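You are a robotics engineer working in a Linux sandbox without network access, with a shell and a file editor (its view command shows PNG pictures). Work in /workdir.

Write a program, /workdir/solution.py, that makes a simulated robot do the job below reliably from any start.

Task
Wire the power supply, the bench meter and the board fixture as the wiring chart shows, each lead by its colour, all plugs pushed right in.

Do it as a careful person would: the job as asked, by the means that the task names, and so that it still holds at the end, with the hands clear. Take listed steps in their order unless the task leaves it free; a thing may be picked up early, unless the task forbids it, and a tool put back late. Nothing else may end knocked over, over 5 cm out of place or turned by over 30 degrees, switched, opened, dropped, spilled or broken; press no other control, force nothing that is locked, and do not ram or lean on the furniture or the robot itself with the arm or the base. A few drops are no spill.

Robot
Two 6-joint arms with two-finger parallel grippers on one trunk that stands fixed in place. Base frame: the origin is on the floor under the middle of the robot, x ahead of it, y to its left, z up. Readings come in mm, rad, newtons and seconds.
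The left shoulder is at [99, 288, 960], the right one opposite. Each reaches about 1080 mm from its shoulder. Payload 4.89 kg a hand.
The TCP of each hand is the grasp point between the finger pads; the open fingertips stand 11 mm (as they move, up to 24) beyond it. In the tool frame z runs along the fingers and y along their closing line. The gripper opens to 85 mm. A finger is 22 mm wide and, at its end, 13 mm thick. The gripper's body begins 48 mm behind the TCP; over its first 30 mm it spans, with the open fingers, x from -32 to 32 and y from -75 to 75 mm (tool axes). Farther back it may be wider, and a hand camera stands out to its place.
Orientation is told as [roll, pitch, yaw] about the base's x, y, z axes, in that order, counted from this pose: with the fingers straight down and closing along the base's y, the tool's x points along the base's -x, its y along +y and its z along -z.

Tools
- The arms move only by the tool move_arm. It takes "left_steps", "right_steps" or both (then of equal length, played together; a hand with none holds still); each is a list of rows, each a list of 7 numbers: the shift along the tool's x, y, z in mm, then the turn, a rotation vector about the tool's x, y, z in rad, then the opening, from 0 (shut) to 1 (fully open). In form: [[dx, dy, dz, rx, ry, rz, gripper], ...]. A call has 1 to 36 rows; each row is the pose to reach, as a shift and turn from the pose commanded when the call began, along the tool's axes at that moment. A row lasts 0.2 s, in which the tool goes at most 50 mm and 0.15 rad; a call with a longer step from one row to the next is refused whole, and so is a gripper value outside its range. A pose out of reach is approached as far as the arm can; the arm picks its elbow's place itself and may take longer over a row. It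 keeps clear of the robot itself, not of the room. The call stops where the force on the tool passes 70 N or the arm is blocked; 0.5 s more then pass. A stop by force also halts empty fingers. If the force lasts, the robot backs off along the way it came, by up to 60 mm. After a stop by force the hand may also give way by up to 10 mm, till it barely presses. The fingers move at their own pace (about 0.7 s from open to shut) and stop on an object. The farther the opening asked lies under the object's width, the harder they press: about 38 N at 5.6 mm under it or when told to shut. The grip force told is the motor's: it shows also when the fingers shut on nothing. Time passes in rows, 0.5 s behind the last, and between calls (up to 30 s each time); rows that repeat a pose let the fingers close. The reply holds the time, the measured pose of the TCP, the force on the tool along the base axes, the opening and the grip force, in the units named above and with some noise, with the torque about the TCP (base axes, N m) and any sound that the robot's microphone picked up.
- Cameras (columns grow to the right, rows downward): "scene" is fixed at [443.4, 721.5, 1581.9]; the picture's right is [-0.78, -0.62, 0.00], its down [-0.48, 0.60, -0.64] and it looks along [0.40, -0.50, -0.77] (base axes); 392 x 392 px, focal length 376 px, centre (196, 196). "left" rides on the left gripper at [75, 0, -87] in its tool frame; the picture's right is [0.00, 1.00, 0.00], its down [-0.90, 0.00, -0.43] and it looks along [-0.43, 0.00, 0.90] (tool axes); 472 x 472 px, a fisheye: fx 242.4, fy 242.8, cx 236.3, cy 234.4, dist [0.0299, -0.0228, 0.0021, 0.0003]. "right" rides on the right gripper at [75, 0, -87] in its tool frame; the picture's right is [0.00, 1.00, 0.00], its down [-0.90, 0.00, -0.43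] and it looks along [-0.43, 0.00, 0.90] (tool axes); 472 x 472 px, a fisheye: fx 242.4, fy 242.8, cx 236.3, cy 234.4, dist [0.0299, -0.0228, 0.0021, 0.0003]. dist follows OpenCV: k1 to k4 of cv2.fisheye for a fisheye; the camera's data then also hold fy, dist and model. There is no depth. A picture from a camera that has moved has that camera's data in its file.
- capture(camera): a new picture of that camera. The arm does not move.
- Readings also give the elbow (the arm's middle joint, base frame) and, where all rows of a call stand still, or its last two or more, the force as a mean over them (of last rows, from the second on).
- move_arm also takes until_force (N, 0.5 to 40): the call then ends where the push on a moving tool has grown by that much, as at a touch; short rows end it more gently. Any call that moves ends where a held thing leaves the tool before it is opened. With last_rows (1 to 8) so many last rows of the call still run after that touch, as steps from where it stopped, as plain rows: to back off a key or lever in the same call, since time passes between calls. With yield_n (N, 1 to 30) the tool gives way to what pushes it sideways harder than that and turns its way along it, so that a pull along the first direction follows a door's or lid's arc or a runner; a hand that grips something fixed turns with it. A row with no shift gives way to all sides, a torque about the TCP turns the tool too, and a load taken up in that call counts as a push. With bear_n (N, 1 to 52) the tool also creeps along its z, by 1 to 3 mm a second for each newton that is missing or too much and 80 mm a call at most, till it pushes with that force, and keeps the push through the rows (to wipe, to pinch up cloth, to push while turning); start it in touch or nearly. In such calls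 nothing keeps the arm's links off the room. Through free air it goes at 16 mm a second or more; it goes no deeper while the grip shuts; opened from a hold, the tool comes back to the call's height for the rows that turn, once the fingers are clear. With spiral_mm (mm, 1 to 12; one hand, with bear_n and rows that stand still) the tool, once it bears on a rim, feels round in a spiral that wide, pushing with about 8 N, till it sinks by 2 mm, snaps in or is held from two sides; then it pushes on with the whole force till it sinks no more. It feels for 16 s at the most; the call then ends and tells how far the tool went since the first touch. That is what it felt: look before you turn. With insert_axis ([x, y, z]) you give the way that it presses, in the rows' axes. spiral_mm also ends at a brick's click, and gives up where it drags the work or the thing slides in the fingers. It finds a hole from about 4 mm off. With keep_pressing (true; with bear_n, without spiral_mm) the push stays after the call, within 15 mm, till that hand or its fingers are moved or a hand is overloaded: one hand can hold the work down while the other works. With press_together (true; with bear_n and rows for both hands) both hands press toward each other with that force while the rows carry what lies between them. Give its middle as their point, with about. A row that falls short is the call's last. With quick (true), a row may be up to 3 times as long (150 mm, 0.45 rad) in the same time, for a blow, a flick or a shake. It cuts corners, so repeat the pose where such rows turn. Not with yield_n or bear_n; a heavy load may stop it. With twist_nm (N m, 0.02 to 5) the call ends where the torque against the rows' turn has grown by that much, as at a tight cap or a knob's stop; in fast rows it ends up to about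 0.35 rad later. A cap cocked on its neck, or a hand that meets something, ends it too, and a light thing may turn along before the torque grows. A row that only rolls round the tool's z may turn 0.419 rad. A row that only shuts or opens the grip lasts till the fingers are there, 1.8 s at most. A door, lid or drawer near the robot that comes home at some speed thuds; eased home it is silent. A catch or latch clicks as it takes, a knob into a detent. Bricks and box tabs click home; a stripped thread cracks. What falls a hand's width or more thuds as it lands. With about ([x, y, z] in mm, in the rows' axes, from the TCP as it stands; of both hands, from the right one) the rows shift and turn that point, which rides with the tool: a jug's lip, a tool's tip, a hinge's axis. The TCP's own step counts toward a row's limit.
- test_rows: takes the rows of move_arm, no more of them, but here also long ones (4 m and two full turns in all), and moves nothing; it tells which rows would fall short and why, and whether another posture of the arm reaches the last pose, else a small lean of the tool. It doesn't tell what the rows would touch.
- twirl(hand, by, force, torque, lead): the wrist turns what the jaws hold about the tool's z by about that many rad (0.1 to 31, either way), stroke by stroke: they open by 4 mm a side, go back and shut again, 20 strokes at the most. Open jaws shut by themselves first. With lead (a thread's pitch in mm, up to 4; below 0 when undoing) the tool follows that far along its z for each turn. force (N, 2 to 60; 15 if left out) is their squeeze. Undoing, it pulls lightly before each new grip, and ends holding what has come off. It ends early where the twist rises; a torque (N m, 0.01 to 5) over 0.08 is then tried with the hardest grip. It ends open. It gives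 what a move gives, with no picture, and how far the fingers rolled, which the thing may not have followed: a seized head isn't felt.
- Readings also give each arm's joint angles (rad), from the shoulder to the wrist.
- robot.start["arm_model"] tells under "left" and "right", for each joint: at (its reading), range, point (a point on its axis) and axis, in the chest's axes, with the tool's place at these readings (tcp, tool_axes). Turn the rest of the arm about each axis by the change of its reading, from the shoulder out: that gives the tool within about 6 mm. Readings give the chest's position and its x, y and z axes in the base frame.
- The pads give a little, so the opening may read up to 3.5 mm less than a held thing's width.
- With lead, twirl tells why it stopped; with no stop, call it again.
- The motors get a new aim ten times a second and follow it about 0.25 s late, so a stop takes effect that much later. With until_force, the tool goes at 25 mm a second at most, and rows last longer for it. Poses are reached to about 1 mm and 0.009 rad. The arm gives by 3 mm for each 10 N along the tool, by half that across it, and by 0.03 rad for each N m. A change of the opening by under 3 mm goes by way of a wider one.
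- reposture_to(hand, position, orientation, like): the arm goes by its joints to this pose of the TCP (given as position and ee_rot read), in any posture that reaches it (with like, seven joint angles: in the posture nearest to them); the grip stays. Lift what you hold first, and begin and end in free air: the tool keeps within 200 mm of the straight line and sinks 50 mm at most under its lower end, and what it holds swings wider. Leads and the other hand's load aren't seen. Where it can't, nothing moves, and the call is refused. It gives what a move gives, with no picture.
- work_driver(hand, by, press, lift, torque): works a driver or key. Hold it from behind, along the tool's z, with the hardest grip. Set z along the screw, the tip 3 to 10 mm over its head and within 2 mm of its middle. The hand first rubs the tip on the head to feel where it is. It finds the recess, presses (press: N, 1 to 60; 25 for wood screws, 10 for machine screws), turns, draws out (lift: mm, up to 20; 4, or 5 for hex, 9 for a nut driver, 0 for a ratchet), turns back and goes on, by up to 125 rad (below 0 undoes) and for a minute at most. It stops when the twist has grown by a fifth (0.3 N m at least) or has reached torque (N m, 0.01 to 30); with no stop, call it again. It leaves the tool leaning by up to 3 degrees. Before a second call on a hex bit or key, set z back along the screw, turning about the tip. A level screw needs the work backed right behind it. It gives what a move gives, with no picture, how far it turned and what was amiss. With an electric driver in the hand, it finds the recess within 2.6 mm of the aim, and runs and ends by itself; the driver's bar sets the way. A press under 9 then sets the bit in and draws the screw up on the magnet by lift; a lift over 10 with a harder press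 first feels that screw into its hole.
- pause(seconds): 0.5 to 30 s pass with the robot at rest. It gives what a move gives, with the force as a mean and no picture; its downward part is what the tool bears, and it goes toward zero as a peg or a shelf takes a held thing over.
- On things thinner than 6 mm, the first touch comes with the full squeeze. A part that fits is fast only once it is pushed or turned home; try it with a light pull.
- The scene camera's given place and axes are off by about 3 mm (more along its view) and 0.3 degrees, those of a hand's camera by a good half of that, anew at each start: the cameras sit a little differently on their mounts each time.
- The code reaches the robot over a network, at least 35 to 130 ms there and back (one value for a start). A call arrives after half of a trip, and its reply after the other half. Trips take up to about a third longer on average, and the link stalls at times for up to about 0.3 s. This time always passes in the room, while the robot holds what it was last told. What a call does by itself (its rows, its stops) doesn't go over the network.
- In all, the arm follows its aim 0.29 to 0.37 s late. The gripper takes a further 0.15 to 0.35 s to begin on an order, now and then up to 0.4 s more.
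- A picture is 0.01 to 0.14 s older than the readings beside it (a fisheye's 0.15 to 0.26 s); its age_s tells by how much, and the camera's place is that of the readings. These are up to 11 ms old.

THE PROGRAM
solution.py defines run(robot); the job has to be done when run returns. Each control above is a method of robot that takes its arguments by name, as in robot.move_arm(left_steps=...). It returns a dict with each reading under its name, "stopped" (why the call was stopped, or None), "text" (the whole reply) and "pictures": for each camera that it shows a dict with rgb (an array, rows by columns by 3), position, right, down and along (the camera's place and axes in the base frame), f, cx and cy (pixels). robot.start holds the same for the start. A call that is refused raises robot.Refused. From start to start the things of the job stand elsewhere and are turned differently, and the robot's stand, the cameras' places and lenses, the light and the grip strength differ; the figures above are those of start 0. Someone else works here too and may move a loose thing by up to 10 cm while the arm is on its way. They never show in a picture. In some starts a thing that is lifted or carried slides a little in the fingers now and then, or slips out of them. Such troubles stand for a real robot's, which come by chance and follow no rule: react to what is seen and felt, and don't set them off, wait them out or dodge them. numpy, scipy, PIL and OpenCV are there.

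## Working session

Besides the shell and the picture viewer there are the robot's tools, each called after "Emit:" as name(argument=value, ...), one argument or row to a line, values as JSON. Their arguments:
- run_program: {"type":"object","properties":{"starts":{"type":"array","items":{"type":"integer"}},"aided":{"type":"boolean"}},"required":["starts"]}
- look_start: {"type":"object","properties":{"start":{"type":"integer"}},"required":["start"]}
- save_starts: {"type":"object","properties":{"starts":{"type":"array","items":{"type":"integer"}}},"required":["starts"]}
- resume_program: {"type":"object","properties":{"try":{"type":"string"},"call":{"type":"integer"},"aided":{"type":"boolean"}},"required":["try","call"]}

Start 0 reads:
clock: 0.0
left_position: [443.0, 393.1, 1020.9]
left_ee_rot: [-0.001, 0.001, 0.0]
left_wrist_force: [0.0, 0.1, -0.4]
left_torque: [0.02, -0.01, 0.03]
left_finger_gap: 85.1
left_grasp_force: 0.0
left_joint angles: [-0.29, -0.279, 0.0, 2.122, 1.843, 1.571, -0.29]
left_elbow: [-49.0, 378.4, 1371.5]
right_position: [550.1, -105.1, 1101.7]
right_ee_rot: [-0.001, 0.001, 0.0]
right_wrist_force: [-0.1, -0.2, 0.4]
right_torque: [-0.01, -0.02, 0.0]
right_finger_gap: 85.1
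right_grasp_force: 0.1
right_joint angles: [0.339, 0.182, 0.0, 1.478, 1.66, 1.571, 0.339]
right_elbow: [130.3, -390.1, 1376.5]
chest position: [0.8, -0.8, 960.6]
chest axes: [[1.0, -0.0004, 0.0], [0.0004, 1.0, 0.0], [0.0, 0.0, 1.0]]
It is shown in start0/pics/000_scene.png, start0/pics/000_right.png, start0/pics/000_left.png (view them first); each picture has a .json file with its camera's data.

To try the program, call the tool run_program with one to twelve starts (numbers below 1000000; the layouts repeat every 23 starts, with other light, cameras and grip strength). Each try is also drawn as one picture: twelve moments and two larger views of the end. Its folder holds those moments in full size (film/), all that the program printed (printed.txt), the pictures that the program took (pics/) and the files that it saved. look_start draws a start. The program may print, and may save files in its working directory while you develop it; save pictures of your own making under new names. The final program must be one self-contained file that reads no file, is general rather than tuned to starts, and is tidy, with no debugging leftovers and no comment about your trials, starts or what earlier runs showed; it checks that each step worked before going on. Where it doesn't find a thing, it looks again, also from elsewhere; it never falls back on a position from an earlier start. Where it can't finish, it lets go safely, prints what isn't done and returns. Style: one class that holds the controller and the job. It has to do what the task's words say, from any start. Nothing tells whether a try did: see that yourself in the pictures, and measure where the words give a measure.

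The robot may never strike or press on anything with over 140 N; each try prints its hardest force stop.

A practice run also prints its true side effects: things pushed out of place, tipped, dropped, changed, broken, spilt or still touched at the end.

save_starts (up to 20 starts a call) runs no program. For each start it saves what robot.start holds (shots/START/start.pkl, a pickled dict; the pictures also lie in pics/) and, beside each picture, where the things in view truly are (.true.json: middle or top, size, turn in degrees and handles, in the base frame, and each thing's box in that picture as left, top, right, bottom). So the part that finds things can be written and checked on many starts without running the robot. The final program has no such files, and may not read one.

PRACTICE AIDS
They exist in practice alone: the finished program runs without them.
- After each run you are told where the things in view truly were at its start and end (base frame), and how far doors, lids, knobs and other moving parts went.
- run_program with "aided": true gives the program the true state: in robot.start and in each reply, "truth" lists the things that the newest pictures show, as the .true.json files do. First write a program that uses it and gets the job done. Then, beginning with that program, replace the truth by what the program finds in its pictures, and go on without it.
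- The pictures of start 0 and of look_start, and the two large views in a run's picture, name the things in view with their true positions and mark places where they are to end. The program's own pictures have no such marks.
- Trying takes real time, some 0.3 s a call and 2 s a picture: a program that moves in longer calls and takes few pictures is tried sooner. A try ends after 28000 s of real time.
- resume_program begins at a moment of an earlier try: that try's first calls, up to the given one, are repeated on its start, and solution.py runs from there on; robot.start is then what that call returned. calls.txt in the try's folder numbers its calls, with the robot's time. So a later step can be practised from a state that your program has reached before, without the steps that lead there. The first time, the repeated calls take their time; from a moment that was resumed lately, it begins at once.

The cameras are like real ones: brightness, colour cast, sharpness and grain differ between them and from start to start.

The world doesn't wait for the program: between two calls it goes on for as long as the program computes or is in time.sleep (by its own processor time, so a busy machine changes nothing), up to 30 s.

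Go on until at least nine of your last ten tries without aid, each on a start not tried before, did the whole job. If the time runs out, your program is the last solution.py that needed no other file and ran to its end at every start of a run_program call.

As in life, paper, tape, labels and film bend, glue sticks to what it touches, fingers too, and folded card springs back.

```bash
cd /workdir; ls -laR . | head -50; cat start0/pics/*.json; nproc; free -g; python3 -V
```

```text
.:
total 16
drwxr-xr-x  4 agent agent 4096 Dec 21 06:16 .
drwxr-xr-x 22 root  root  4096 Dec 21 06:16 ..
drwxr-xr-x  2 agent agent 4096 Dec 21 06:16 pics
drwxr-xr-x  3 agent agent 4096 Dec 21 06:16 start0

./pics:
total 8
drwxr-xr-x 2 agent agent 4096 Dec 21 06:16 .
drwxr-xr-x 4 agent agent 4096 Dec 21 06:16 ..

./start0:
total 12
drwxr-xr-x 3 agent agent 4096 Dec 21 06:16 .
drwxr-xr-x 4 agent agent 4096 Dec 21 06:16 ..
drwxr-xr-x 2 agent agent 4096 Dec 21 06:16 pics

./start0/pics:
total 760
drwxr-xr-x 2 agent agent   4096 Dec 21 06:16 .
drwxr-xr-x 3 agent agent   4096 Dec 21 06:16 ..
-rw-r--r-- 1 agent agent    267 Jan  1  1970 000_left.json
-rw-r--r-- 1 agent agent 258457 Jan  1  1970 000_left.png
-rw-r--r-- 1 agent agent    270 Jan  1  1970 000_right.json
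-rw-r--r-- 1 agent agent 263797 Jan  1  1970 000_right.png
-rw-r--r-- 1 agent agent    197 Jan  1  1970 000_scene.json
-rw-r--r-- 1 agent agent 225540 Jan  1  1970 000_scene.png
{"position": [368.6, 393.2, 1107.0], "right": [-0.0004, 1.0, -0.0011], "down": [0.9028, 0.0009, 0.43], "along": [0.43, -0.0009, -0.9028], "f": 242.4, "cx": 236.3, "cy": 234.4, "fy": 242.8, "dist": [0.0299, -0.0228, 0.0021, 0.0003], "model": "fisheye", "age_s": 0.244}{"position": [475.4, -104.7, 1188.4], "right": [0.0015, 1.0, 0.0009], "down": [0.9027, -0.0017, 0.4302], "along": [0.4302, 0.0002, -0.9027], "f": 242.4, "cx": 236.3, "cy": 234.4, "fy": 242.8, "dist": [0.0299, -0.0228, 0.0021, 0.0003], "model": "fisheye", "age_s": 0.235}{"position": [443.4, 721.5, 1581.9], "right": [-0.7818, -0.6235, 0.0], "down": [-0.4797, 0.6015, -0.6389], "along": [0.3983, -0.4995, -0.7693], "f": 375.6, "cx": 196.0, "cy": 196.0, "age_s": 0.028}2
               total        used        free      shared  buff/cache   available
Mem:               3           0           3           0           0           3
Swap:              0           0           0
Python 3.13.15
```

View /workdir/start0/pics/000_scene.png

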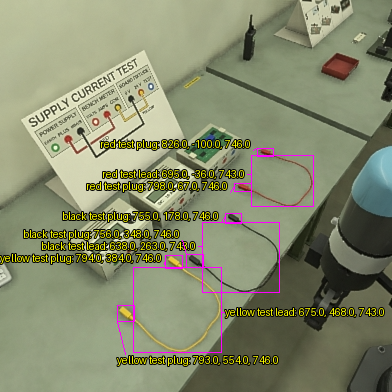

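View /workdir/start0/pics/000_right.png

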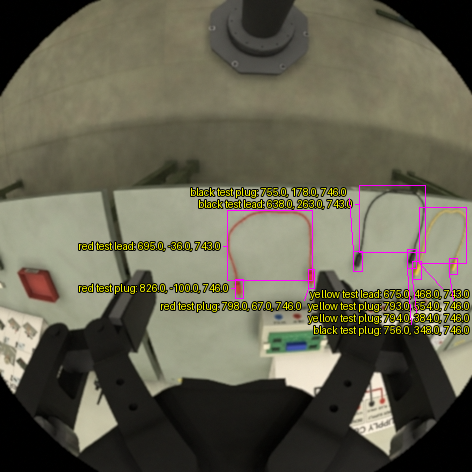

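View /workdir/start0/pics/000_left.png

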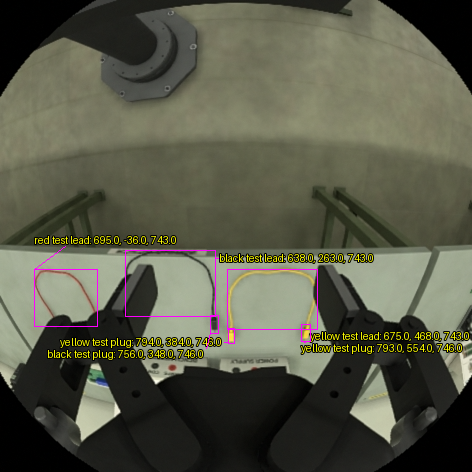

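Emit:
save_starts(
  starts=[0,1,2,3,4,5,6,7,8,9,10,11,12,13,14,15,16,17,18,19],
)

```text
shots/0: start.pkl, pics/000_scene.true.json, pics/000_right.true.json, pics/000_left.true.json
shots/1: start.pkl, pics/000_scene.true.json, pics/000_right.true.json, pics/000_left.true.json
shots/2: start.pkl, pics/000_scene.true.json, pics/000_right.true.json, pics/000_left.true.json
shots/3: start.pkl, pics/000_scene.true.json, pics/000_right.true.json, pics/000_left.true.json
shots/4: start.pkl, pics/000_scene.true.json, pics/000_right.true.json, pics/000_left.true.json
shots/5: start.pkl, pics/000_scene.true.json, pics/000_right.true.json, pics/000_left.true.json
shots/6: start.pkl, pics/000_scene.true.json, pics/000_right.true.json, pics/000_left.true.json
shots/7: start.pkl, pics/000_scene.true.json, pics/000_right.true.json, pics/000_left.true.json
shots/8: start.pkl, pics/000_scene.true.json, pics/000_right.true.json, pics/000_left.true.json
shots/9: start.pkl, pics/000_scene.true.json, pics/000_right.true.json, pics/000_left.true.json
shots/10: start.pkl, pics/000_scene.true.json, pics/000_right.true.json, pics/000_left.true.json
shots/11: start.pkl, pics/000_scene.true.json, pics/000_right.true.json, pics/000_left.true.json
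shots/12: start.pkl, pics/000_scene.true.json, pics/000_right.true.json, pics/000_left.true.json
shots/13: start.pkl, pics/000_scene.true.json, pics/000_right.true.json, pics/000_left.true.json
shots/14: start.pkl, pics/000_scene.true.json, pics/000_right.true.json, pics/000_left.true.json
shots/15: start.pkl, pics/000_scene.true.json, pics/000_right.true.json, pics/000_left.true.json
shots/16: start.pkl, pics/000_scene.true.json, pics/000_right.true.json, pics/000_left.true.json
shots/17: start.pkl, pics/000_scene.true.json, pics/000_right.true.json, pics/000_left.true.json
shots/18: start.pkl, pics/000_scene.true.json, pics/000_right.true.json, pics/000_left.true.json
shots/19: start.pkl, pics/000_scene.true.json, pics/000_right.true.json, pics/000_left.true.json
```

```bash
cd /workdir; ls -R shots | head -40; for f in shots/0/pics/*.true.json; do echo $f; cat $f; echo; done; pip list 2>/dev/null
```

```text
shots:
0
1
10
11
12
13
14
15
16
17
18
19
2
3
4
5
6
7
8
9

shots/0:
pics
start.pkl

shots/0/pics:
000_left.json
000_left.png
000_left.true.json
000_right.json
000_right.png
000_right.true.json
000_scene.json
000_scene.png
000_scene.true.json

shots/1:
pics
start.pkl
shots/0/pics/000_left.true.json
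{"time_s": 0.0, "things": [{"name": "yellow test lead", "centre": [675.0, 468.0, 743.0], "corners": [[635.0, 401.0, 742.0], [769.0, 384.0, 746.0], [768.0, 554.0, 746.0], [634.0, 535.0, 742.0]], "top_z": 746.0, "box": [227, 269, 317, 329]}, {"name": "yellow test plug", "centre": [793.0, 554.0, 746.0], "size": [13.0, 13.0, 54.0], "yaw": -90.0, "tilt": 90, "foot_top_z": [740.0, 753.0], "box": [301, 324, 310, 341]}, {"name": "yellow test plug", "centre": [794.0, 384.0, 746.0], "size": [13.0, 13.0, 54.0], "yaw": -90.0, "tilt": 90, "foot_top_z": [740.0, 753.0], "box": [228, 328, 234, 343]}, {"name": "black test lead", "centre": [638.0, 263.0, 743.0], "corners": [[605.0, 191.0, 742.0], [730.0, 178.0, 746.0], [731.0, 348.0, 746.0], [606.0, 335.0, 742.0]], "top_z": 746.0, "box": [125, 250, 215, 316]}, {"name": "black test plug", "centre": [756.0, 348.0, 746.0], "size": [13.0, 13.0, 54.0], "yaw": -90.0, "tilt": 90, "foot_top_z": [740.0, 753.0], "box": [210, 315, 218, 333]}, {"name": "black test plug", "centre": [755.0, 178.0, 746.0], "size": [13.0, 13.0, 54.0], "yaw": -90.0, "tilt": 90, "foot_top_z": [740.0, 753.0]}, {"name": "red test lead", "centre": [695.0, -36.0, 743.0], "corners": [[676.0, -112.0, 742.0], [801.0, -104.0, 746.0], [773.0, 63.0, 746.0], [646.0, 29.0, 742.0]], "top_z": 746.0, "box": [34, 269, 97, 326]}, {"name": "red test plug", "centre": [798.0, 67.0, 746.0], "size": [13.0, 13.0, 54.0], "yaw": -81.0, "tilt": 90, "foot_top_z": [740.0, 753.0]}, {"name": "red test plug", "centre": [826.0, -100.0, 746.0], "size": [13.0, 13.0, 54.0], "yaw": -81.0, "tilt": 90, "foot_top_z": [740.0, 753.0]}]}
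shots/0/pics/000_right.true.json
{"time_s": 0.0, "things": [{"name": "yellow test lead", "centre": [675.0, 468.0, 743.0], "corners": [[635.0, 401.0, 742.0], [769.0, 384.0, 746.0], [768.0, 554.0, 746.0], [634.0, 535.0, 742.0]], "top_z": 746.0, "box": [419, 207, 466, 263]}, {"name": "yellow test plug", "centre": [793.0, 554.0, 746.0], "size": [13.0, 13.0, 54.0], "yaw": -90.0, "tilt": 90, "foot_top_z": [740.0, 753.0], "box": [449, 258, 457, 274]}, {"name": "yellow test plug", "centre": [794.0, 384.0, 746.0], "size": [13.0, 13.0, 54.0], "yaw": -90.0, "tilt": 90, "foot_top_z": [740.0, 753.0], "box": [412, 261, 421, 279]}, {"name": "black test lead", "centre": [638.0, 263.0, 743.0], "corners": [[605.0, 191.0, 742.0], [730.0, 178.0, 746.0], [731.0, 348.0, 746.0], [606.0, 335.0, 742.0]], "top_z": 746.0, "box": [359, 185, 425, 252]}, {"name": "black test plug", "centre": [756.0, 348.0, 746.0], "size": [13.0, 13.0, 54.0], "yaw": -90.0, "tilt": 90, "foot_top_z": [740.0, 753.0], "box": [407, 249, 416, 268]}, {"name": "black test plug", "centre": [755.0, 178.0, 746.0], "size": [13.0, 13.0, 54.0], "yaw": -90.0, "tilt": 90, "foot_top_z": [740.0, 753.0], "box": [353, 251, 362, 271]}, {"name": "red test lead", "centre": [695.0, -36.0, 743.0], "corners": [[676.0, -112.0, 742.0], [801.0, -104.0, 746.0], [773.0, 63.0, 746.0], [646.0, 29.0, 742.0]], "top_z": 746.0, "box": [227, 210, 312, 280]}, {"name": "red test plug", "centre": [798.0, 67.0, 746.0], "size": [13.0, 13.0, 54.0], "yaw": -81.0, "tilt": 90, "foot_top_z": [740.0, 753.0], "box": [308, 269, 314, 288]}, {"name": "red test plug", "centre": [826.0, -100.0, 746.0], "size": [13.0, 13.0, 54.0], "yaw": -81.0, "tilt": 90, "foot_top_z": [740.0, 753.0], "box": [235, 279, 243, 298]}]}
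shots/0/pics/000_scene.true.json
{"time_s": 0.0, "things": [{"name": "yellow test lead", "centre": [675.0, 468.0, 743.0], "corners": [[635.0, 401.0, 742.0], [769.0, 384.0, 746.0], [768.0, 554.0, 746.0], [634.0, 535.0, 742.0]], "top_z": 746.0, "box": [133, 267, 221, 352]}, {"name": "yellow test plug", "centre": [793.0, 554.0, 746.0], "size": [13.0, 13.0, 54.0], "yaw": -90.0, "tilt": 90, "foot_top_z": [740.0, 753.0], "box": [117, 305, 134, 321]}, {"name": "yellow test plug", "centre": [794.0, 384.0, 746.0], "size": [13.0, 13.0, 54.0], "yaw": -90.0, "tilt": 90, "foot_top_z": [740.0, 753.0], "box": [165, 255, 182, 268]}, {"name": "black test lead", "centre": [638.0, 263.0, 743.0], "corners": [[605.0, 191.0, 742.0], [730.0, 178.0, 746.0], [731.0, 348.0, 746.0], [606.0, 335.0, 742.0]], "top_z": 746.0, "box": [202, 222, 279, 292]}, {"name": "black test plug", "centre": [756.0, 348.0, 746.0], "size": [13.0, 13.0, 54.0], "yaw": -90.0, "tilt": 90, "foot_top_z": [740.0, 753.0], "box": [186, 254, 203, 267]}, {"name": "black test plug", "centre": [755.0, 178.0, 746.0], "size": [13.0, 13.0, 54.0], "yaw": -90.0, "tilt": 90, "foot_top_z": [740.0, 753.0], "box": [225, 213, 241, 223]}, {"name": "red test lead", "centre": [695.0, -36.0, 743.0], "corners": [[676.0, -112.0, 742.0], [801.0, -104.0, 746.0], [773.0, 63.0, 746.0], [646.0, 29.0, 742.0]], "top_z": 746.0, "box": [251, 155, 313, 206]}, {"name": "red test plug", "centre": [798.0, 67.0, 746.0], "size": [13.0, 13.0, 54.0], "yaw": -81.0, "tilt": 90, "foot_top_z": [740.0, 753.0], "box": [234, 183, 251, 191]}, {"name": "red test plug", "centre": [826.0, -100.0, 746.0], "size": [13.0, 13.0, 54.0], "yaw": -81.0, "tilt": 90, "foot_top_z": [740.0, 753.0], "box": [257, 148, 273, 156]}]}
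```

Emit:
save_starts(
  starts=[20,21,22,23,24,25],
)

```text
shots/20: start.pkl, pics/000_scene.true.json, pics/000_right.true.json, pics/000_left.true.json
shots/21: start.pkl, pics/000_scene.true.json, pics/000_right.true.json, pics/000_left.true.json
shots/22: start.pkl, pics/000_scene.true.json, pics/000_right.true.json, pics/000_left.true.json
shots/23: start.pkl, pics/000_scene.true.json, pics/000_right.true.json, pics/000_left.true.json
shots/24: start.pkl, pics/000_scene.true.json, pics/000_right.true.json, pics/000_left.true.json
shots/25: start.pkl, pics/000_scene.true.json, pics/000_right.true.json, pics/000_left.true.json
```

```bash
cd /workdir; python3 -c "
import pickle,numpy as np,cv2,scipy
print(np.__version__,cv2.__version__,scipy.__version__)
s=pickle.load(open('shots/0/start.pkl','rb'))
for k,v in s.items():
    if k=='pictures':
        for c,p in v.items(): print(c,{a:(b if a!='rgb' else b.shape) for a,b in p.items()})
    else: print(k,':',v)
ims=[cv2.imread(f'shots/{i}/pics/000_scene.png') for i in range(20)]
cv2.imwrite('m1.png',np.vstack([np.hstack(ims[r*4:r*4+4]) for r in range(3)]))
cv2.imwrite('m2.png',np.vstack([np.hstack(ims[r*4:r*4+4]) for r in range(3,5)]))
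cv2.imwrite('m3.png',cv2.resize(ims[0],None,fx=3.5,fy=3.5,interpolation=cv2.INTER_CUBIC))
"; python3 -c "import matplotlib" ; python3 -c "import torch"; python3 -c "import sklearn"; python3 -c "import mujoco"; which gcc g++ cc; fc-list | head
```

```text
2.3.5 4.12.0 1.16.1
stopped : None
text : clock: 0.0
left_position: [443.0, 393.1, 1020.9]
left_ee_rot: [-0.001, 0.001, 0.0]
left_wrist_force: [0.0, 0.1, -0.4]
left_torque: [0.02, -0.01, 0.03]
left_finger_gap: 85.1
left_grasp_force: 0.0
left_joint angles: [-0.29, -0.279, 0.0, 2.122, 1.843, 1.571, -0.29]
left_elbow: [-49.0, 378.4, 1371.5]
right_position: [550.1, -105.1, 1101.7]
right_ee_rot: [-0.001, 0.001, 0.0]
right_wrist_force: [-0.1, -0.2, 0.4]
right_torque: [-0.01, -0.02, 0.0]
right_finger_gap: 85.1
right_grasp_force: 0.1
right_joint angles: [0.339, 0.182, 0.0, 1.478, 1.66, 1.571, 0.339]
right_elbow: [130.3, -390.1, 1376.5]
chest position: [0.8, -0.8, 960.6]
chest axes: [[1.0, -0.0004, 0.0], [0.0004, 1.0, 0.0], [0.0, 0.0, 1.0]]
clock : 0.0
left_position : [443.0, 393.1, 1020.9]
left_ee_rot : [-0.001, 0.001, 0.0]
left_wrist_force : [0.0, 0.1, -0.4]
left_torque : [0.02, -0.01, 0.03]
left_finger_gap : 85.1
left_grasp_force : 0.0
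left_joint angles : [-0.29, -0.279, 0.0, 2.122, 1.843, 1.571, -0.29]
left_elbow : [-49.0, 378.4, 1371.5]
right_position : [550.1, -105.1, 1101.7]
right_ee_rot : [-0.001, 0.001, 0.0]
right_wrist_force : [-0.1, -0.2, 0.4]
right_torque : [-0.01, -0.02, 0.0]
right_finger_gap : 85.1
right_grasp_force : 0.1
right_joint angles : [0.339, 0.182, 0.0, 1.478, 1.66, 1.571, 0.339]
right_elbow : [130.3, -390.1, 1376.5]
chest position : [0.8, -0.8, 960.6]
chest axes : [[1.0, -0.0004, 0.0], [0.0004, 1.0, 0.0], [0.0, 0.0, 1.0]]
scene {'position': array([ 443.4,  721.5, 1581.9]), 'right': array([-0.7818, -0.6235,  0.    ]), 'down': array([-0.4797,  0.6015, -0.6389]), 'along': array([ 0.3983, -0.4995, -0.7693]), 'f': 375.6, 'cx': 196.0, 'cy': 196.0, 'age_s': 0.028, 'rgb': (392, 392, 3)}
right {'position': array([ 475.4, -104.7, 1188.4]), 'right': array([1.5e-03, 1.0e+00, 9.0e-04]), 'down': array([ 0.9027, -0.0017,  0.4302]), 'along': array([ 4.302e-01,  2.000e-04, -9.027e-01]), 'f': 242.4, 'cx': 236.3, 'cy': 234.4, 'fy': 242.8, 'dist': array([ 0.0299, -0.0228,  0.0021,  0.0003]), 'model': 'fisheye', 'age_s': 0.235, 'rgb': (472, 472, 3)}
left {'position': array([ 368.6,  393.2, 1107. ]), 'right': array([-4.0e-04,  1.0e+00, -1.1e-03]), 'down': array([9.028e-01, 9.000e-04, 4.300e-01]), 'along': array([ 4.300e-01, -9.000e-04, -9.028e-01]), 'f': 242.4, 'cx': 236.3, 'cy': 234.4, 'fy': 242.8, 'dist': array([ 0.0299, -0.0228,  0.0021,  0.0003]), 'model': 'fisheye', 'age_s': 0.244, 'rgb': (472, 472, 3)}Traceback (most recent call last):
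  File "<string>", line 1, in <module>
    import matplotlib
ModuleNotFoundError: No module named 'matplotlib'
Traceback (most recent call last):
  File "<string>", line 1, in <module>
    import torch
ModuleNotFoundError: No module named 'torch'
Traceback (most recent call last):
  File "<string>", line 1, in <module>
    import sklearn
ModuleNotFoundError: No module named 'sklearn'
which: no gcc in (/usr/local/sbin:/usr/local/bin:/usr/sbin:/usr/bin:/sbin:/bin)
which: no g++ in (/usr/local/sbin:/usr/local/bin:/usr/sbin:/usr/bin:/sbin:/bin)
which: no cc in (/usr/local/sbin:/usr/local/bin:/usr/sbin:/usr/bin:/sbin:/bin)
bash: fc-list: command not found
```

View /workdir/m1.png

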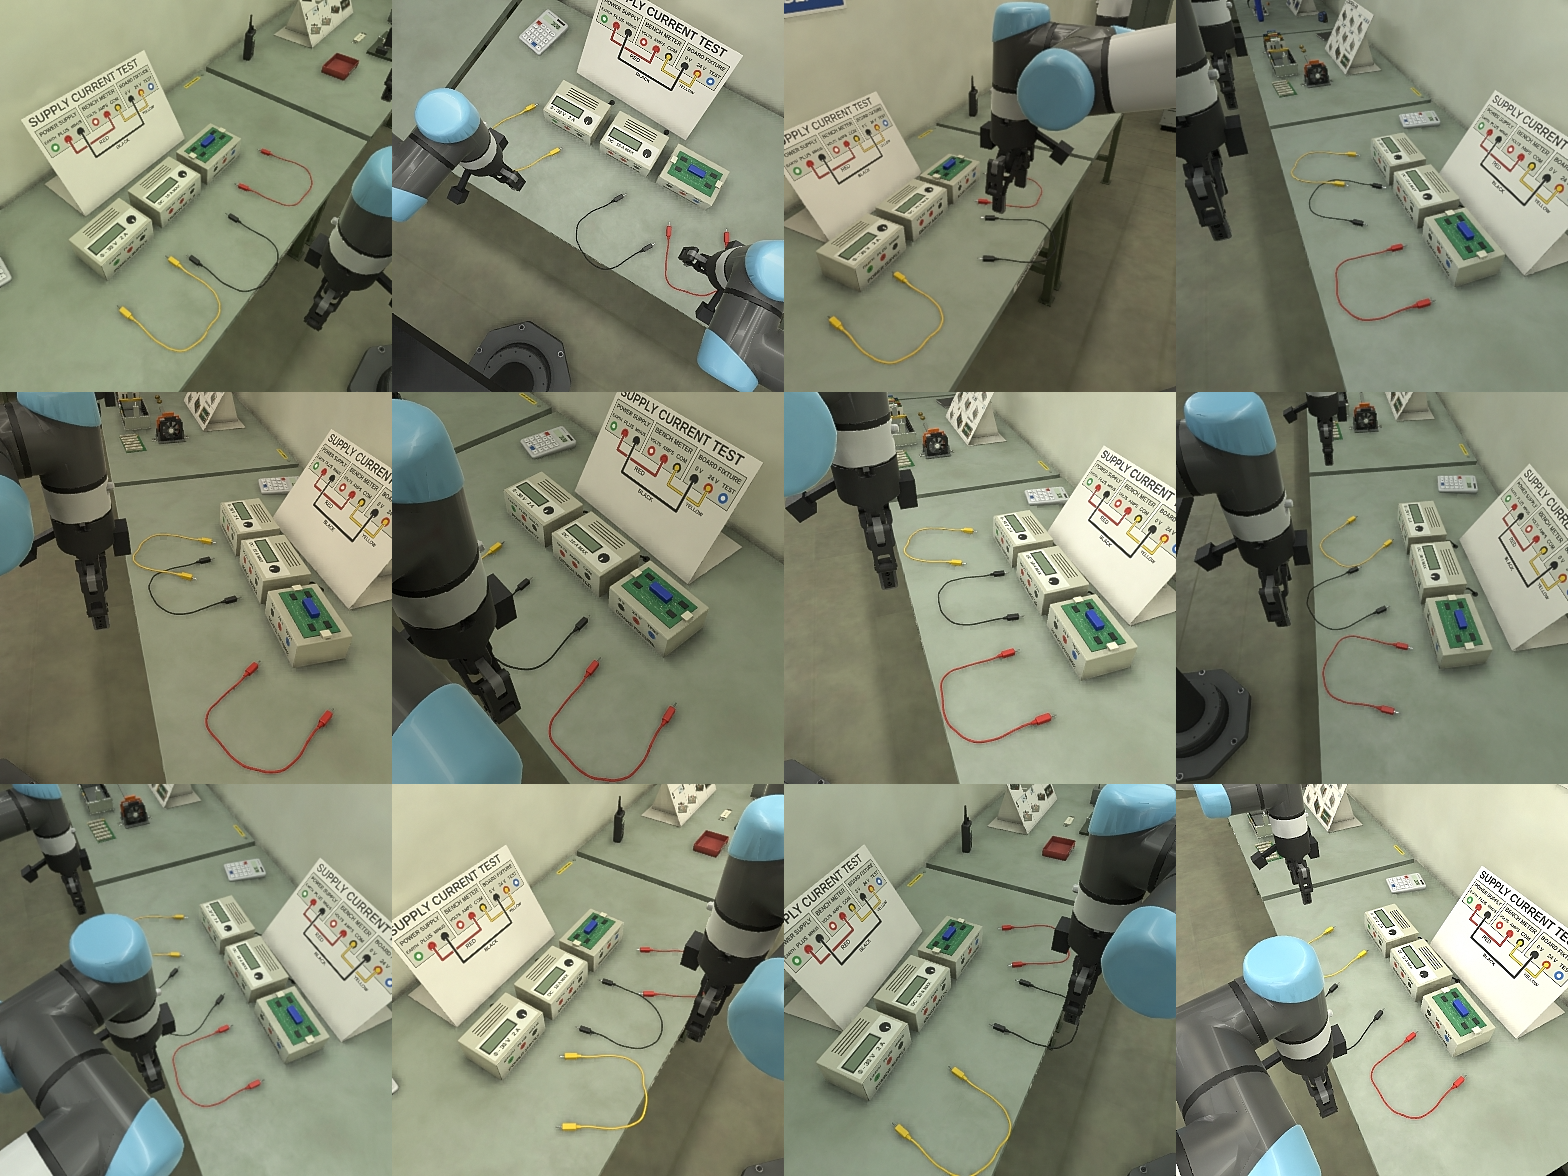

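View /workdir/m3.png

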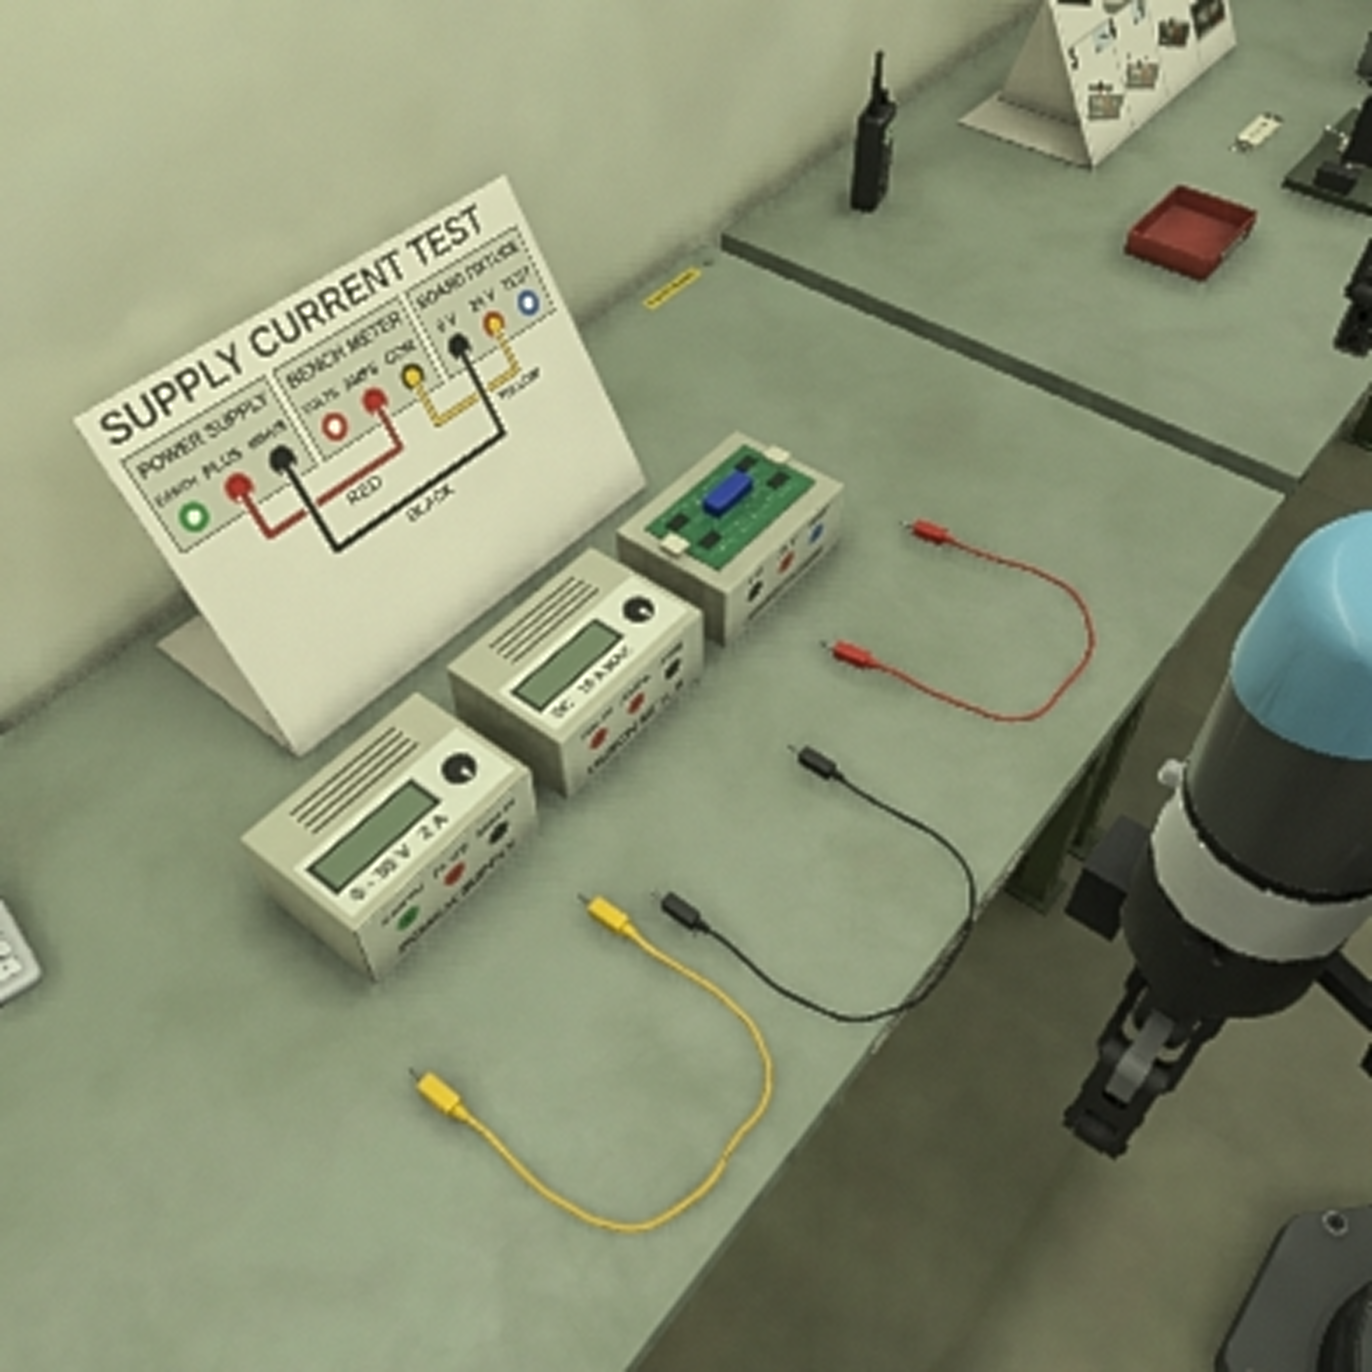

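```bash
cd /workdir; python3 -c "
import pickle,numpy as np,cv2,json
s=pickle.load(open('shots/0/start.pkl','rb'))
print(s.keys()); print(s.get('arm_model'))
for i in range(26):
    s=pickle.load(open(f'shots/{i}/start.pkl','rb'))
    T={}
    for c in ['scene','left','right']:
        for t in json.load(open(f'shots/{i}/pics/000_{c}.true.json'))['things']:
            T[(t['name'],tuple(t['centre']))]=t
    print(i,s['left_position'],s['right_position'],s['chest position'],s['left_ee_rot'],s['pictures']['scene']['position'],s['pictures']['scene']['rgb'].shape,s['pictures']['left']['rgb'].shape,s['pictures']['left']['f'])
    print('   ',[(k[0].split()[0][0] if 'test' in k[0] else k[0],*[int(x) for x in k[1]],t.get('yaw')) for k,t in sorted(T.items()) if 'lead' not in k[0]])
ims=[cv2.imread(f'shots/{i}/pics/000_scene.png') for i in range(26)]
cv2.imwrite('m2.png',np.vstack([np.hstack(ims[r*4:r*4+4]) for r in range(3,6)]))
"
```

```text
dict_keys(['stopped', 'text', 'clock', 'left_position', 'left_ee_rot', 'left_wrist_force', 'left_torque', 'left_finger_gap', 'left_grasp_force', 'left_joint angles', 'left_elbow', 'right_position', 'right_ee_rot', 'right_wrist_force', 'right_torque', 'right_finger_gap', 'right_grasp_force', 'right_joint angles', 'right_elbow', 'chest position', 'chest axes', 'pictures'])
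None
0 [443.0, 393.1, 1020.9] [550.1, -105.1, 1101.7] [0.8, -0.8, 960.6] [-0.001, 0.001, 0.0] [ 443.4  721.5 1581.9] (392, 392, 3) (472, 472, 3) 242.4
    [('b', 755, 178, 746, -90.0), ('b', 756, 348, 746, -90.0), ('r', 798, 67, 746, -81.0), ('r', 826, -100, 746, -81.0), ('y', 793, 554, 746, -90.0), ('y', 794, 384, 746, -90.0)]
1 [617.1, 227.7, 1078.3] [665.9, -252.0, 1067.4] [0.2, -0.5, 960.9] [0.001, -0.001, 0.003] [ 533.5  -52.9 1812.3] (392, 392, 3) (472, 472, 3) 242.4
    [('b', 700, -153, 746, -120.0), ('b', 785, -6, 746, -120.0), ('r', 775, -182, 746, -65.0), ('r', 847, -336, 746, -65.0), ('y', 812, 239, 746, -121.0), ('y', 898, 385, 746, -121.0)]
2 [584.7, 306.4, 1034.1] [563.4, -212.7, 1110.2] [0.0, -0.5, 959.3] [-0.001, -0.001, 0.001] [ 371.5  831.1 1393.6] (392, 392, 3) (472, 472, 3) 242.4
    [('b', 682, 193, 746, -64.0), ('b', 756, 40, 746, -64.0), ('r', 812, -25, 746, -71.0), ('r', 867, -186, 746, -71.0), ('y', 836, 347, 746, -101.0), ('y', 870, 514, 746, -101.0)]
3 [502.5, 349.3, 1097.2] [471.3, -52.6, 1112.8] [-0.6, 0.1, 959.8] [-0.001, -0.001, -0.001] [ 541.6 -463.7 1432.1] (392, 392, 3) (472, 472, 3) 242.4
    [('b', 745, 226, 746, -128.0), ('b', 850, 359, 746, -128.0), ('r', 801, -63, 746, -93.0), ('r', 809, 107, 746, -93.0), ('y', 745, 407, 747, -121.0), ('y', 830, 554, 746, -120.0)]
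4 [560.1, 345.8, 1054.0] [532.2, -178.2, 1031.9] [-0.4, -0.3, 959.9] [0.0, 0.0, 0.0] [ 564.1 -666.6 1455.6] (392, 392, 3) (472, 472, 3) 242.4
    [('b', 798, 250, 746, -82.0), ('b', 821, 81, 746, -82.0), ('r', 803, -130, 746, -56.0), ('r', 898, -271, 746, -56.0), ('y', 736, 192, 747, -123.0), ('y', 825, 336, 746, -122.0)]
5 [645.7, 355.0, 1103.5] [518.6, -212.4, 1112.0] [-0.4, 0.4, 960.1] [-0.001, 0.0, -0.001] [ 460.  -466.9 1554.7] (392, 392, 3) (472, 472, 3) 242.4
    [('b', 779, 140, 746, -79.0), ('b', 812, -26, 746, -79.0), ('r', 761, -122, 746, -75.0), ('r', 806, -286, 746, -75.0), ('y', 764, 446, 746, -80.0), ('y', 792, 278, 746, -80.0)]
6 [562.7, 293.1, 1081.6] [542.7, -143.3, 1096.1] [1.6, -0.5, 959.7] [-0.001, 0.0, 0.0] [ 540.6 -589.9 1420.1] (392, 392, 3) (472, 472, 3) 242.4
    [('b', 817, 17, 746, -98.0), ('b', 841, 186, 746, -98.0), ('r', 767, -84, 746, -87.0), ('r', 775, -254, 746, -87.0), ('y', 742, 267, 746, -118.0), ('y', 821, 418, 746, -118.0)]
7 [670.4, 252.9, 1049.5] [575.9, -258.0, 1092.0] [0.9, 0.3, 959.8] [0.0, -0.001, 0.001] [ 670.3 -620.6 1528.4] (392, 392, 3) (472, 472, 3) 242.4
    [('b', 714, 108, 746, -69.0), ('b', 774, -51, 746, -69.0), ('r', 746, -331, 746, -112.0), ('r', 809, -173, 746, -112.0), ('y', 730, 344, 746, -52.0), ('y', 836, 211, 746, -52.0)]
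8 [527.1, 409.6, 1015.8] [554.1, -82.3, 1064.1] [-0.3, -0.6, 960.7] [0.0, 0.0, 0.001] [ 552.5 -323.4 1605.7] (392, 392, 3) (472, 472, 3) 242.4
    [('b', 726, 293, 746, -58.0), ('b', 815, 149, 746, -58.0), ('r', 786, 57, 746, -88.0), ('r', 790, -113, 746, -88.0), ('y', 755, 356, 746, -115.0), ('y', 828, 509, 746, -115.0)]
9 [529.0, 185.5, 1123.6] [576.1, -219.9, 1047.6] [0.3, -0.1, 959.8] [-0.001, 0.0, -0.001] [ 499.3  554.1 1580.3] (392, 392, 3) (472, 472, 3) 242.4
    [('b', 799, 105, 746, -79.0), ('b', 833, -61, 746, -79.0), ('r', 716, -86, 746, -60.0), ('r', 802, -232, 746, -60.0), ('y', 694, 331, 746, -57.0), ('y', 787, 188, 746, -57.0)]
10 [537.0, 161.9, 1083.2] [521.3, -205.0, 1115.5] [-0.4, -0.2, 959.6] [0.001, 0.0, 0.0] [ 505.8  584.3 1523.1] (392, 392, 3) (472, 472, 3) 242.4
    [('b', 711, -141, 746, -91.0), ('b', 714, 29, 746, -91.0), ('r', 757, -199, 746, -57.0), ('r', 848, -342, 746, -57.0), ('y', 747, 185, 746, -104.0), ('y', 787, 350, 746, -104.0)]
11 [656.0, 289.1, 1057.8] [528.1, -187.4, 1018.7] [0.4, -0.0, 959.8] [0.0, 0.001, -0.003] [ 508.3 -444.4 1553.8] (392, 392, 3) (472, 472, 3) 242.4
    [('b', 685, 206, 746, -61.0), ('b', 768, 58, 746, -61.0), ('r', 816, -46, 746, -75.0), ('r', 862, -209, 746, -74.0), ('y', 766, 462, 746, -70.0), ('y', 825, 303, 746, -70.0)]
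12 [526.5, 331.5, 1086.5] [469.7, -64.7, 1118.2] [-0.6, 0.1, 960.7] [0.0, 0.0, -0.001] [ 626.1 -414.1 1609.2] (392, 392, 3) (472, 472, 3) 242.4
    [('b', 702, 101, 746, -109.0), ('b', 757, 262, 746, -109.0), ('r', 751, -50, 746, -57.0), ('r', 843, -193, 746, -57.0), ('y', 827, 377, 746, -100.0), ('y', 858, 544, 746, -100.0)]
13 [598.9, 335.2, 1042.5] [563.9, -235.2, 1048.8] [0.5, -0.7, 958.9] [0.001, -0.001, 0.0] [ 609.7 -602.2 1543.7] (392, 392, 3) (472, 472, 3) 242.4
    [('b', 738, -29, 746, -105.0), ('b', 781, 136, 746, -105.0), ('r', 815, -177, 746, -61.0), ('r', 898, -325, 746, -61.0), ('y', 741, 437, 746, -86.0), ('y', 751, 268, 746, -86.0)]
14 [515.8, 340.8, 1056.8] [547.0, -121.4, 1092.4] [-0.2, 0.8, 959.6] [0.0, 0.001, 0.001] [ 528.6  595.6 1638.3] (392, 392, 3) (472, 472, 3) 242.4
    [('b', 745, 58, 746, -116.0), ('b', 817, 212, 746, -116.0), ('r', 724, -102, 746, -123.0), ('r', 816, 40, 746, -123.0), ('y', 715, 434, 746, -75.0), ('y', 758, 270, 747, -78.0)]
15 [565.6, 365.6, 1049.6] [542.8, -139.4, 1056.3] [0.1, 0.6, 961.7] [0.0, -0.001, -0.001] [ 468.6  878.3 1365.5] (392, 392, 3) (472, 472, 3) 242.4
    [('b', 713, 65, 746, -112.0), ('b', 778, 222, 746, -112.0), ('r', 833, -137, 746, -91.0), ('r', 837, 32, 746, -91.0), ('y', 734, 330, 746, -95.0), ('y', 750, 499, 746, -95.0)]
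16 [625.8, 446.9, 1083.6] [551.4, -104.3, 1040.6] [-0.8, -0.0, 959.3] [-0.001, -0.001, -0.001] [ 549.3 -337.9 1592.9] (392, 392, 3) (472, 472, 3) 242.4
    [('b', 801, 155, 746, -81.0), ('b', 829, -13, 746, -81.0), ('r', 805, 32, 746, -79.0), ('r', 837, -135, 746, -79.0), ('y', 766, 321, 746, -111.0), ('y', 828, 479, 746, -111.0)]
17 [613.7, 285.4, 1022.6] [531.0, -177.9, 1046.7] [0.6, 0.9, 960.1] [-0.001, 0.0, -0.001] [ 455.3 -502.6 1556. ] (392, 392, 3) (472, 472, 3) 242.4
    [('b', 681, -78, 746, -122.0), ('b', 771, 66, 746, -122.0), ('r', 773, -102, 746, -71.0), ('r', 828, -263, 746, -71.0), ('y', 749, 180, 746, -110.0), ('y', 807, 340, 746, -110.0)]
18 [513.7, 225.6, 1061.1] [625.4, -226.9, 1035.9] [0.3, 0.0, 959.5] [0.001, 0.0, 0.001] [  42.2  929.3 1522.5] (392, 392, 3) (472, 472, 3) 242.4
    [('b', 821, 209, 746, -88.0), ('b', 826, 39, 746, -88.0), ('r', 767, -81, 746, -67.0), ('r', 834, -237, 746, -67.0), ('y', 747, 320, 746, -128.0), ('y', 853, 454, 746, -128.0)]
19 [532.0, 174.1, 1091.8] [570.9, -280.3, 1114.1] [0.1, -0.4, 958.5] [0.0, 0.0, -0.001] [ 517.9  473.5 1626.6] (392, 392, 3) (472, 472, 3) 242.4
    [('b', 823, -148, 746, -88.0), ('b', 828, 23, 746, -91.0), ('r', 794, -232, 746, -97.0), ('r', 834, -67, 746, -99.0), ('y', 638, 315, 746, -57.0), ('y', 730, 172, 746, -57.0)]
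20 [564.6, 413.9, 1075.7] [549.9, -108.9, 1112.4] [0.3, 0.0, 959.4] [-0.001, -0.001, 0.0] [ 580.9  675.1 1606.5] (392, 392, 3) (472, 472, 3) 242.4
    [('b', 716, -2, 747, -110.0), ('b', 774, 166, 746, -108.0), ('r', 754, -135, 746, -111.0), ('r', 814, 24, 746, -111.0), ('y', 663, 470, 746, -69.0), ('y', 724, 311, 746, -69.0)]
21 [629.9, 291.4, 1099.7] [653.8, -268.6, 1032.4] [-1.4, 0.4, 959.4] [0.0, 0.0, 0.0] [ 453.2  707.  1491.9] (392, 392, 3) (472, 472, 3) 242.4
    [('b', 748, 212, 746, -69.0), ('b', 810, 53, 746, -69.0), ('r', 828, -69, 746, -80.0), ('r', 856, -237, 746, -80.0), ('y', 767, 471, 746, -85.0), ('y', 780, 302, 746, -85.0)]
22 [485.3, 282.3, 1098.1] [546.8, -120.0, 1042.8] [0.3, 0.2, 959.4] [0.0, 0.0, 0.0] [ 699.9 -591.9 1473.9] (392, 392, 3) (472, 472, 3) 242.4
    [('b', 797, 39, 746, -102.0), ('b', 833, 206, 746, -102.0), ('r', 796, -100, 746, -60.0), ('r', 880, -248, 746, -60.0), ('y', 785, 435, 746, -80.0), ('y', 814, 268, 746, -80.0)]
23 [562.4, 507.8, 1017.2] [554.9, -77.4, 1102.0] [0.5, 0.3, 960.6] [0.0, 0.001, 0.0] [ 566.8 -417.9 1485.3] (392, 392, 3) (472, 472, 3) 242.4
    [('b', 755, 178, 746, -90.0), ('b', 756, 348, 746, -90.0), ('r', 798, 67, 746, -81.0), ('r', 826, -100, 746, -81.0), ('y', 793, 554, 746, -90.0), ('y', 794, 384, 746, -90.0)]
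24 [541.8, 145.9, 1109.7] [526.5, -191.3, 1118.5] [0.4, 0.4, 960.2] [0.0, -0.001, 0.001] [ 476.4 -547.  1581.5] (392, 392, 3) (472, 472, 3) 242.4
    [('b', 700, -153, 746, -120.0), ('b', 785, -6, 746, -120.0), ('r', 775, -182, 746, -65.0), ('r', 847, -336, 746, -65.0), ('y', 812, 239, 746, -121.0), ('y', 898, 385, 746, -121.0)]
25 [584.9, 361.5, 1115.2] [534.2, -170.3, 1066.2] [0.2, -0.4, 959.1] [-0.001, 0.0, 0.0] [ 638.6 -481.2 1531.4] (392, 392, 3) (472, 472, 3) 242.4
    [('b', 682, 193, 746, -64.0), ('b', 756, 40, 746, -64.0), ('r', 812, -25, 746, -71.0), ('r', 867, -186, 746, -71.0), ('y', 836, 347, 746, -101.0), ('y', 870, 514, 746, -101.0)]
```

View /workdir/m2.png

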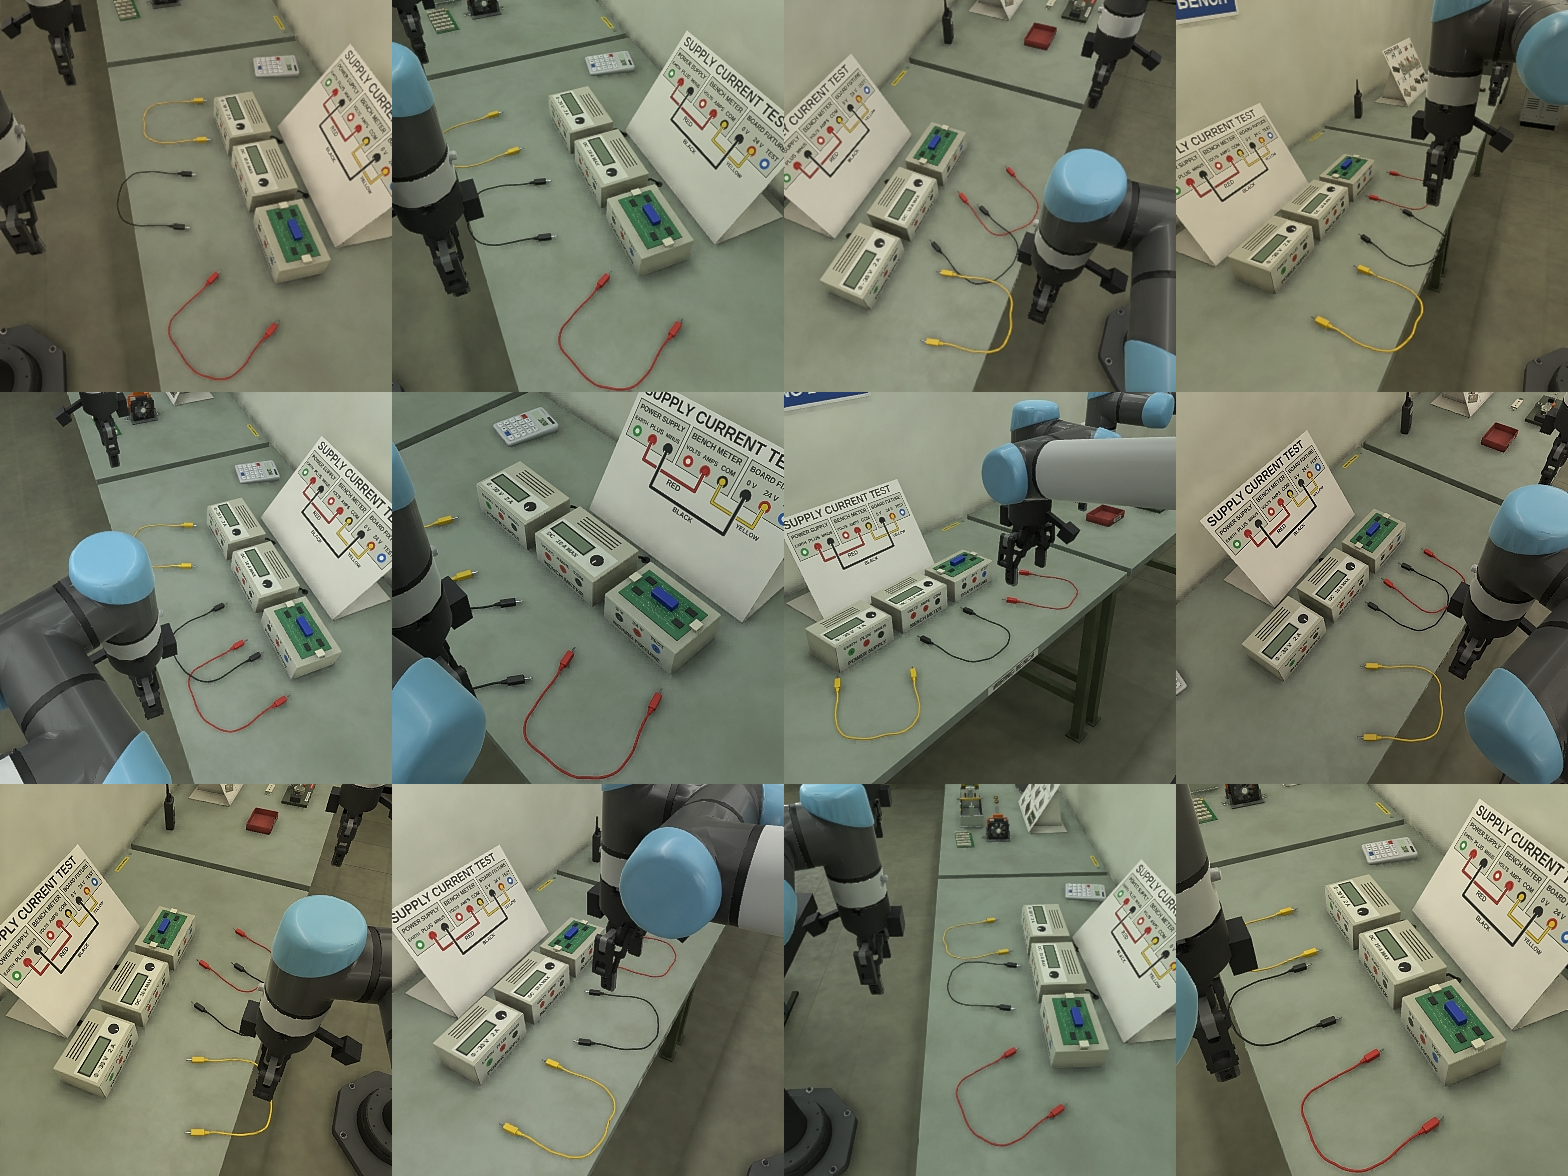

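```bash
mkdir -p /workdir/dev; cd /workdir; cat > dev/base.py <<'EOF'
import numpy as np, cv2, pickle, time
from scipy.spatial.transform import Rotation as Rot
R0 = np.diag([-1., 1., -1.])
def rpy(r, p, y): return Rot.from_euler('xyz', [r, p, y]).as_matrix() @ R0
def tool(yaw, lean): return rpy(0, -np.radians(lean), np.radians(yaw))
class B:
    def __init__(s, robot):
        s.robot = robot; s.r = robot.start; s.g = {h: min(1,s.r[h+'_finger_gap']/85) for h in ('left','right')}; s.log=[]
    def pose(s, h): return np.array(s.r[h+'_position']), rpy(*s.r[h+'_ee_rot'])
    def rows(s, h, p, R, step=40, turn=.13, n=None):
        p0, Ra = s.pose(h)
        d = Ra.T @ (np.array(p, float) - p0); w = Rot.from_matrix(Ra.T @ R).as_rotvec()
        n = n or max(1, int(np.ceil(max(np.linalg.norm(d)/step, np.linalg.norm(w)/turn))))
        return [[*map(float,d*k/n), *map(float,w*k/n), s.g[h]] for k in range(1, n+1)]
    def go(s, h, p, R, g=None, step=40, hold=0, **kw):
        if g is not None: s.g[h] = g
        rows = s.rows(h, p, R, step)
        rows += [rows[-1]]*hold
        t=time.time()
        s.r = s.robot.move_arm(**{h+'_steps': rows}, **kw)
        q, Q = s.pose(h)
        print('go', h, np.round(p,1), 'n',len(rows),'err', np.round(q-p,1), np.round(Rot.from_matrix(Q@R.T).as_rotvec(),3), 'F', s.r[h+'_wrist_force'], 'gap', s.r[h+'_finger_gap'], s.r[h+'_grasp_force'], s.r['stopped'], list(s.r.get('pictures',{})), 'clk',s.r['clock'],'%.1f'%(time.time()-t))
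        return s.r
    def snap(s, c, name):
        r = s.robot.capture(camera=c)
        pickle.dump(r, open(name+'.pkl','wb'))
        cv2.imwrite(name+'.png', r['pictures'][c]['rgb'][:,:,::-1])
        return r
EOF
cat dev/base.py > solution.py; cat >> solution.py <<'EOF'
def run(robot):
    b = B(robot)
    print(robot.start.keys()); print(robot.start.get('arm_model')); print(robot.start.get('truth'))
    b.go('right', [600,-300,1100], tool(0,0))
    print(b.r['text'])
    b.go('left', [780,230,1000], tool(0,0)); r=b.snap('left','a0'); print(r['text']); print(r.keys()); print(r.get('truth'))
    b.go('left', [780,230,950], tool(0,30)); b.snap('left','a1')
    b.go('left', [800,230,900], tool(0,50)); b.snap('left','a2')
    b.go('left', [830,380,850], tool(0,30)); b.snap('left','a3')
    b.go('left', [830,230,850], tool(0,30)); b.snap('left','a4')
    b.go('left', [830,80,850], tool(0,30)); b.snap('left','a5')
    b.go('left', [794,384,850], tool(0,20)); b.snap('left','a6')
    b.go('left', [794,384,790], tool(0,20), g=.35); b.snap('left','a7'); b.snap('scene','a7s')
    b.go('left', [850,230,1000], tool(0,70), g=1); b.snap('left','a8')
EOF
```

```text
(no output)
```

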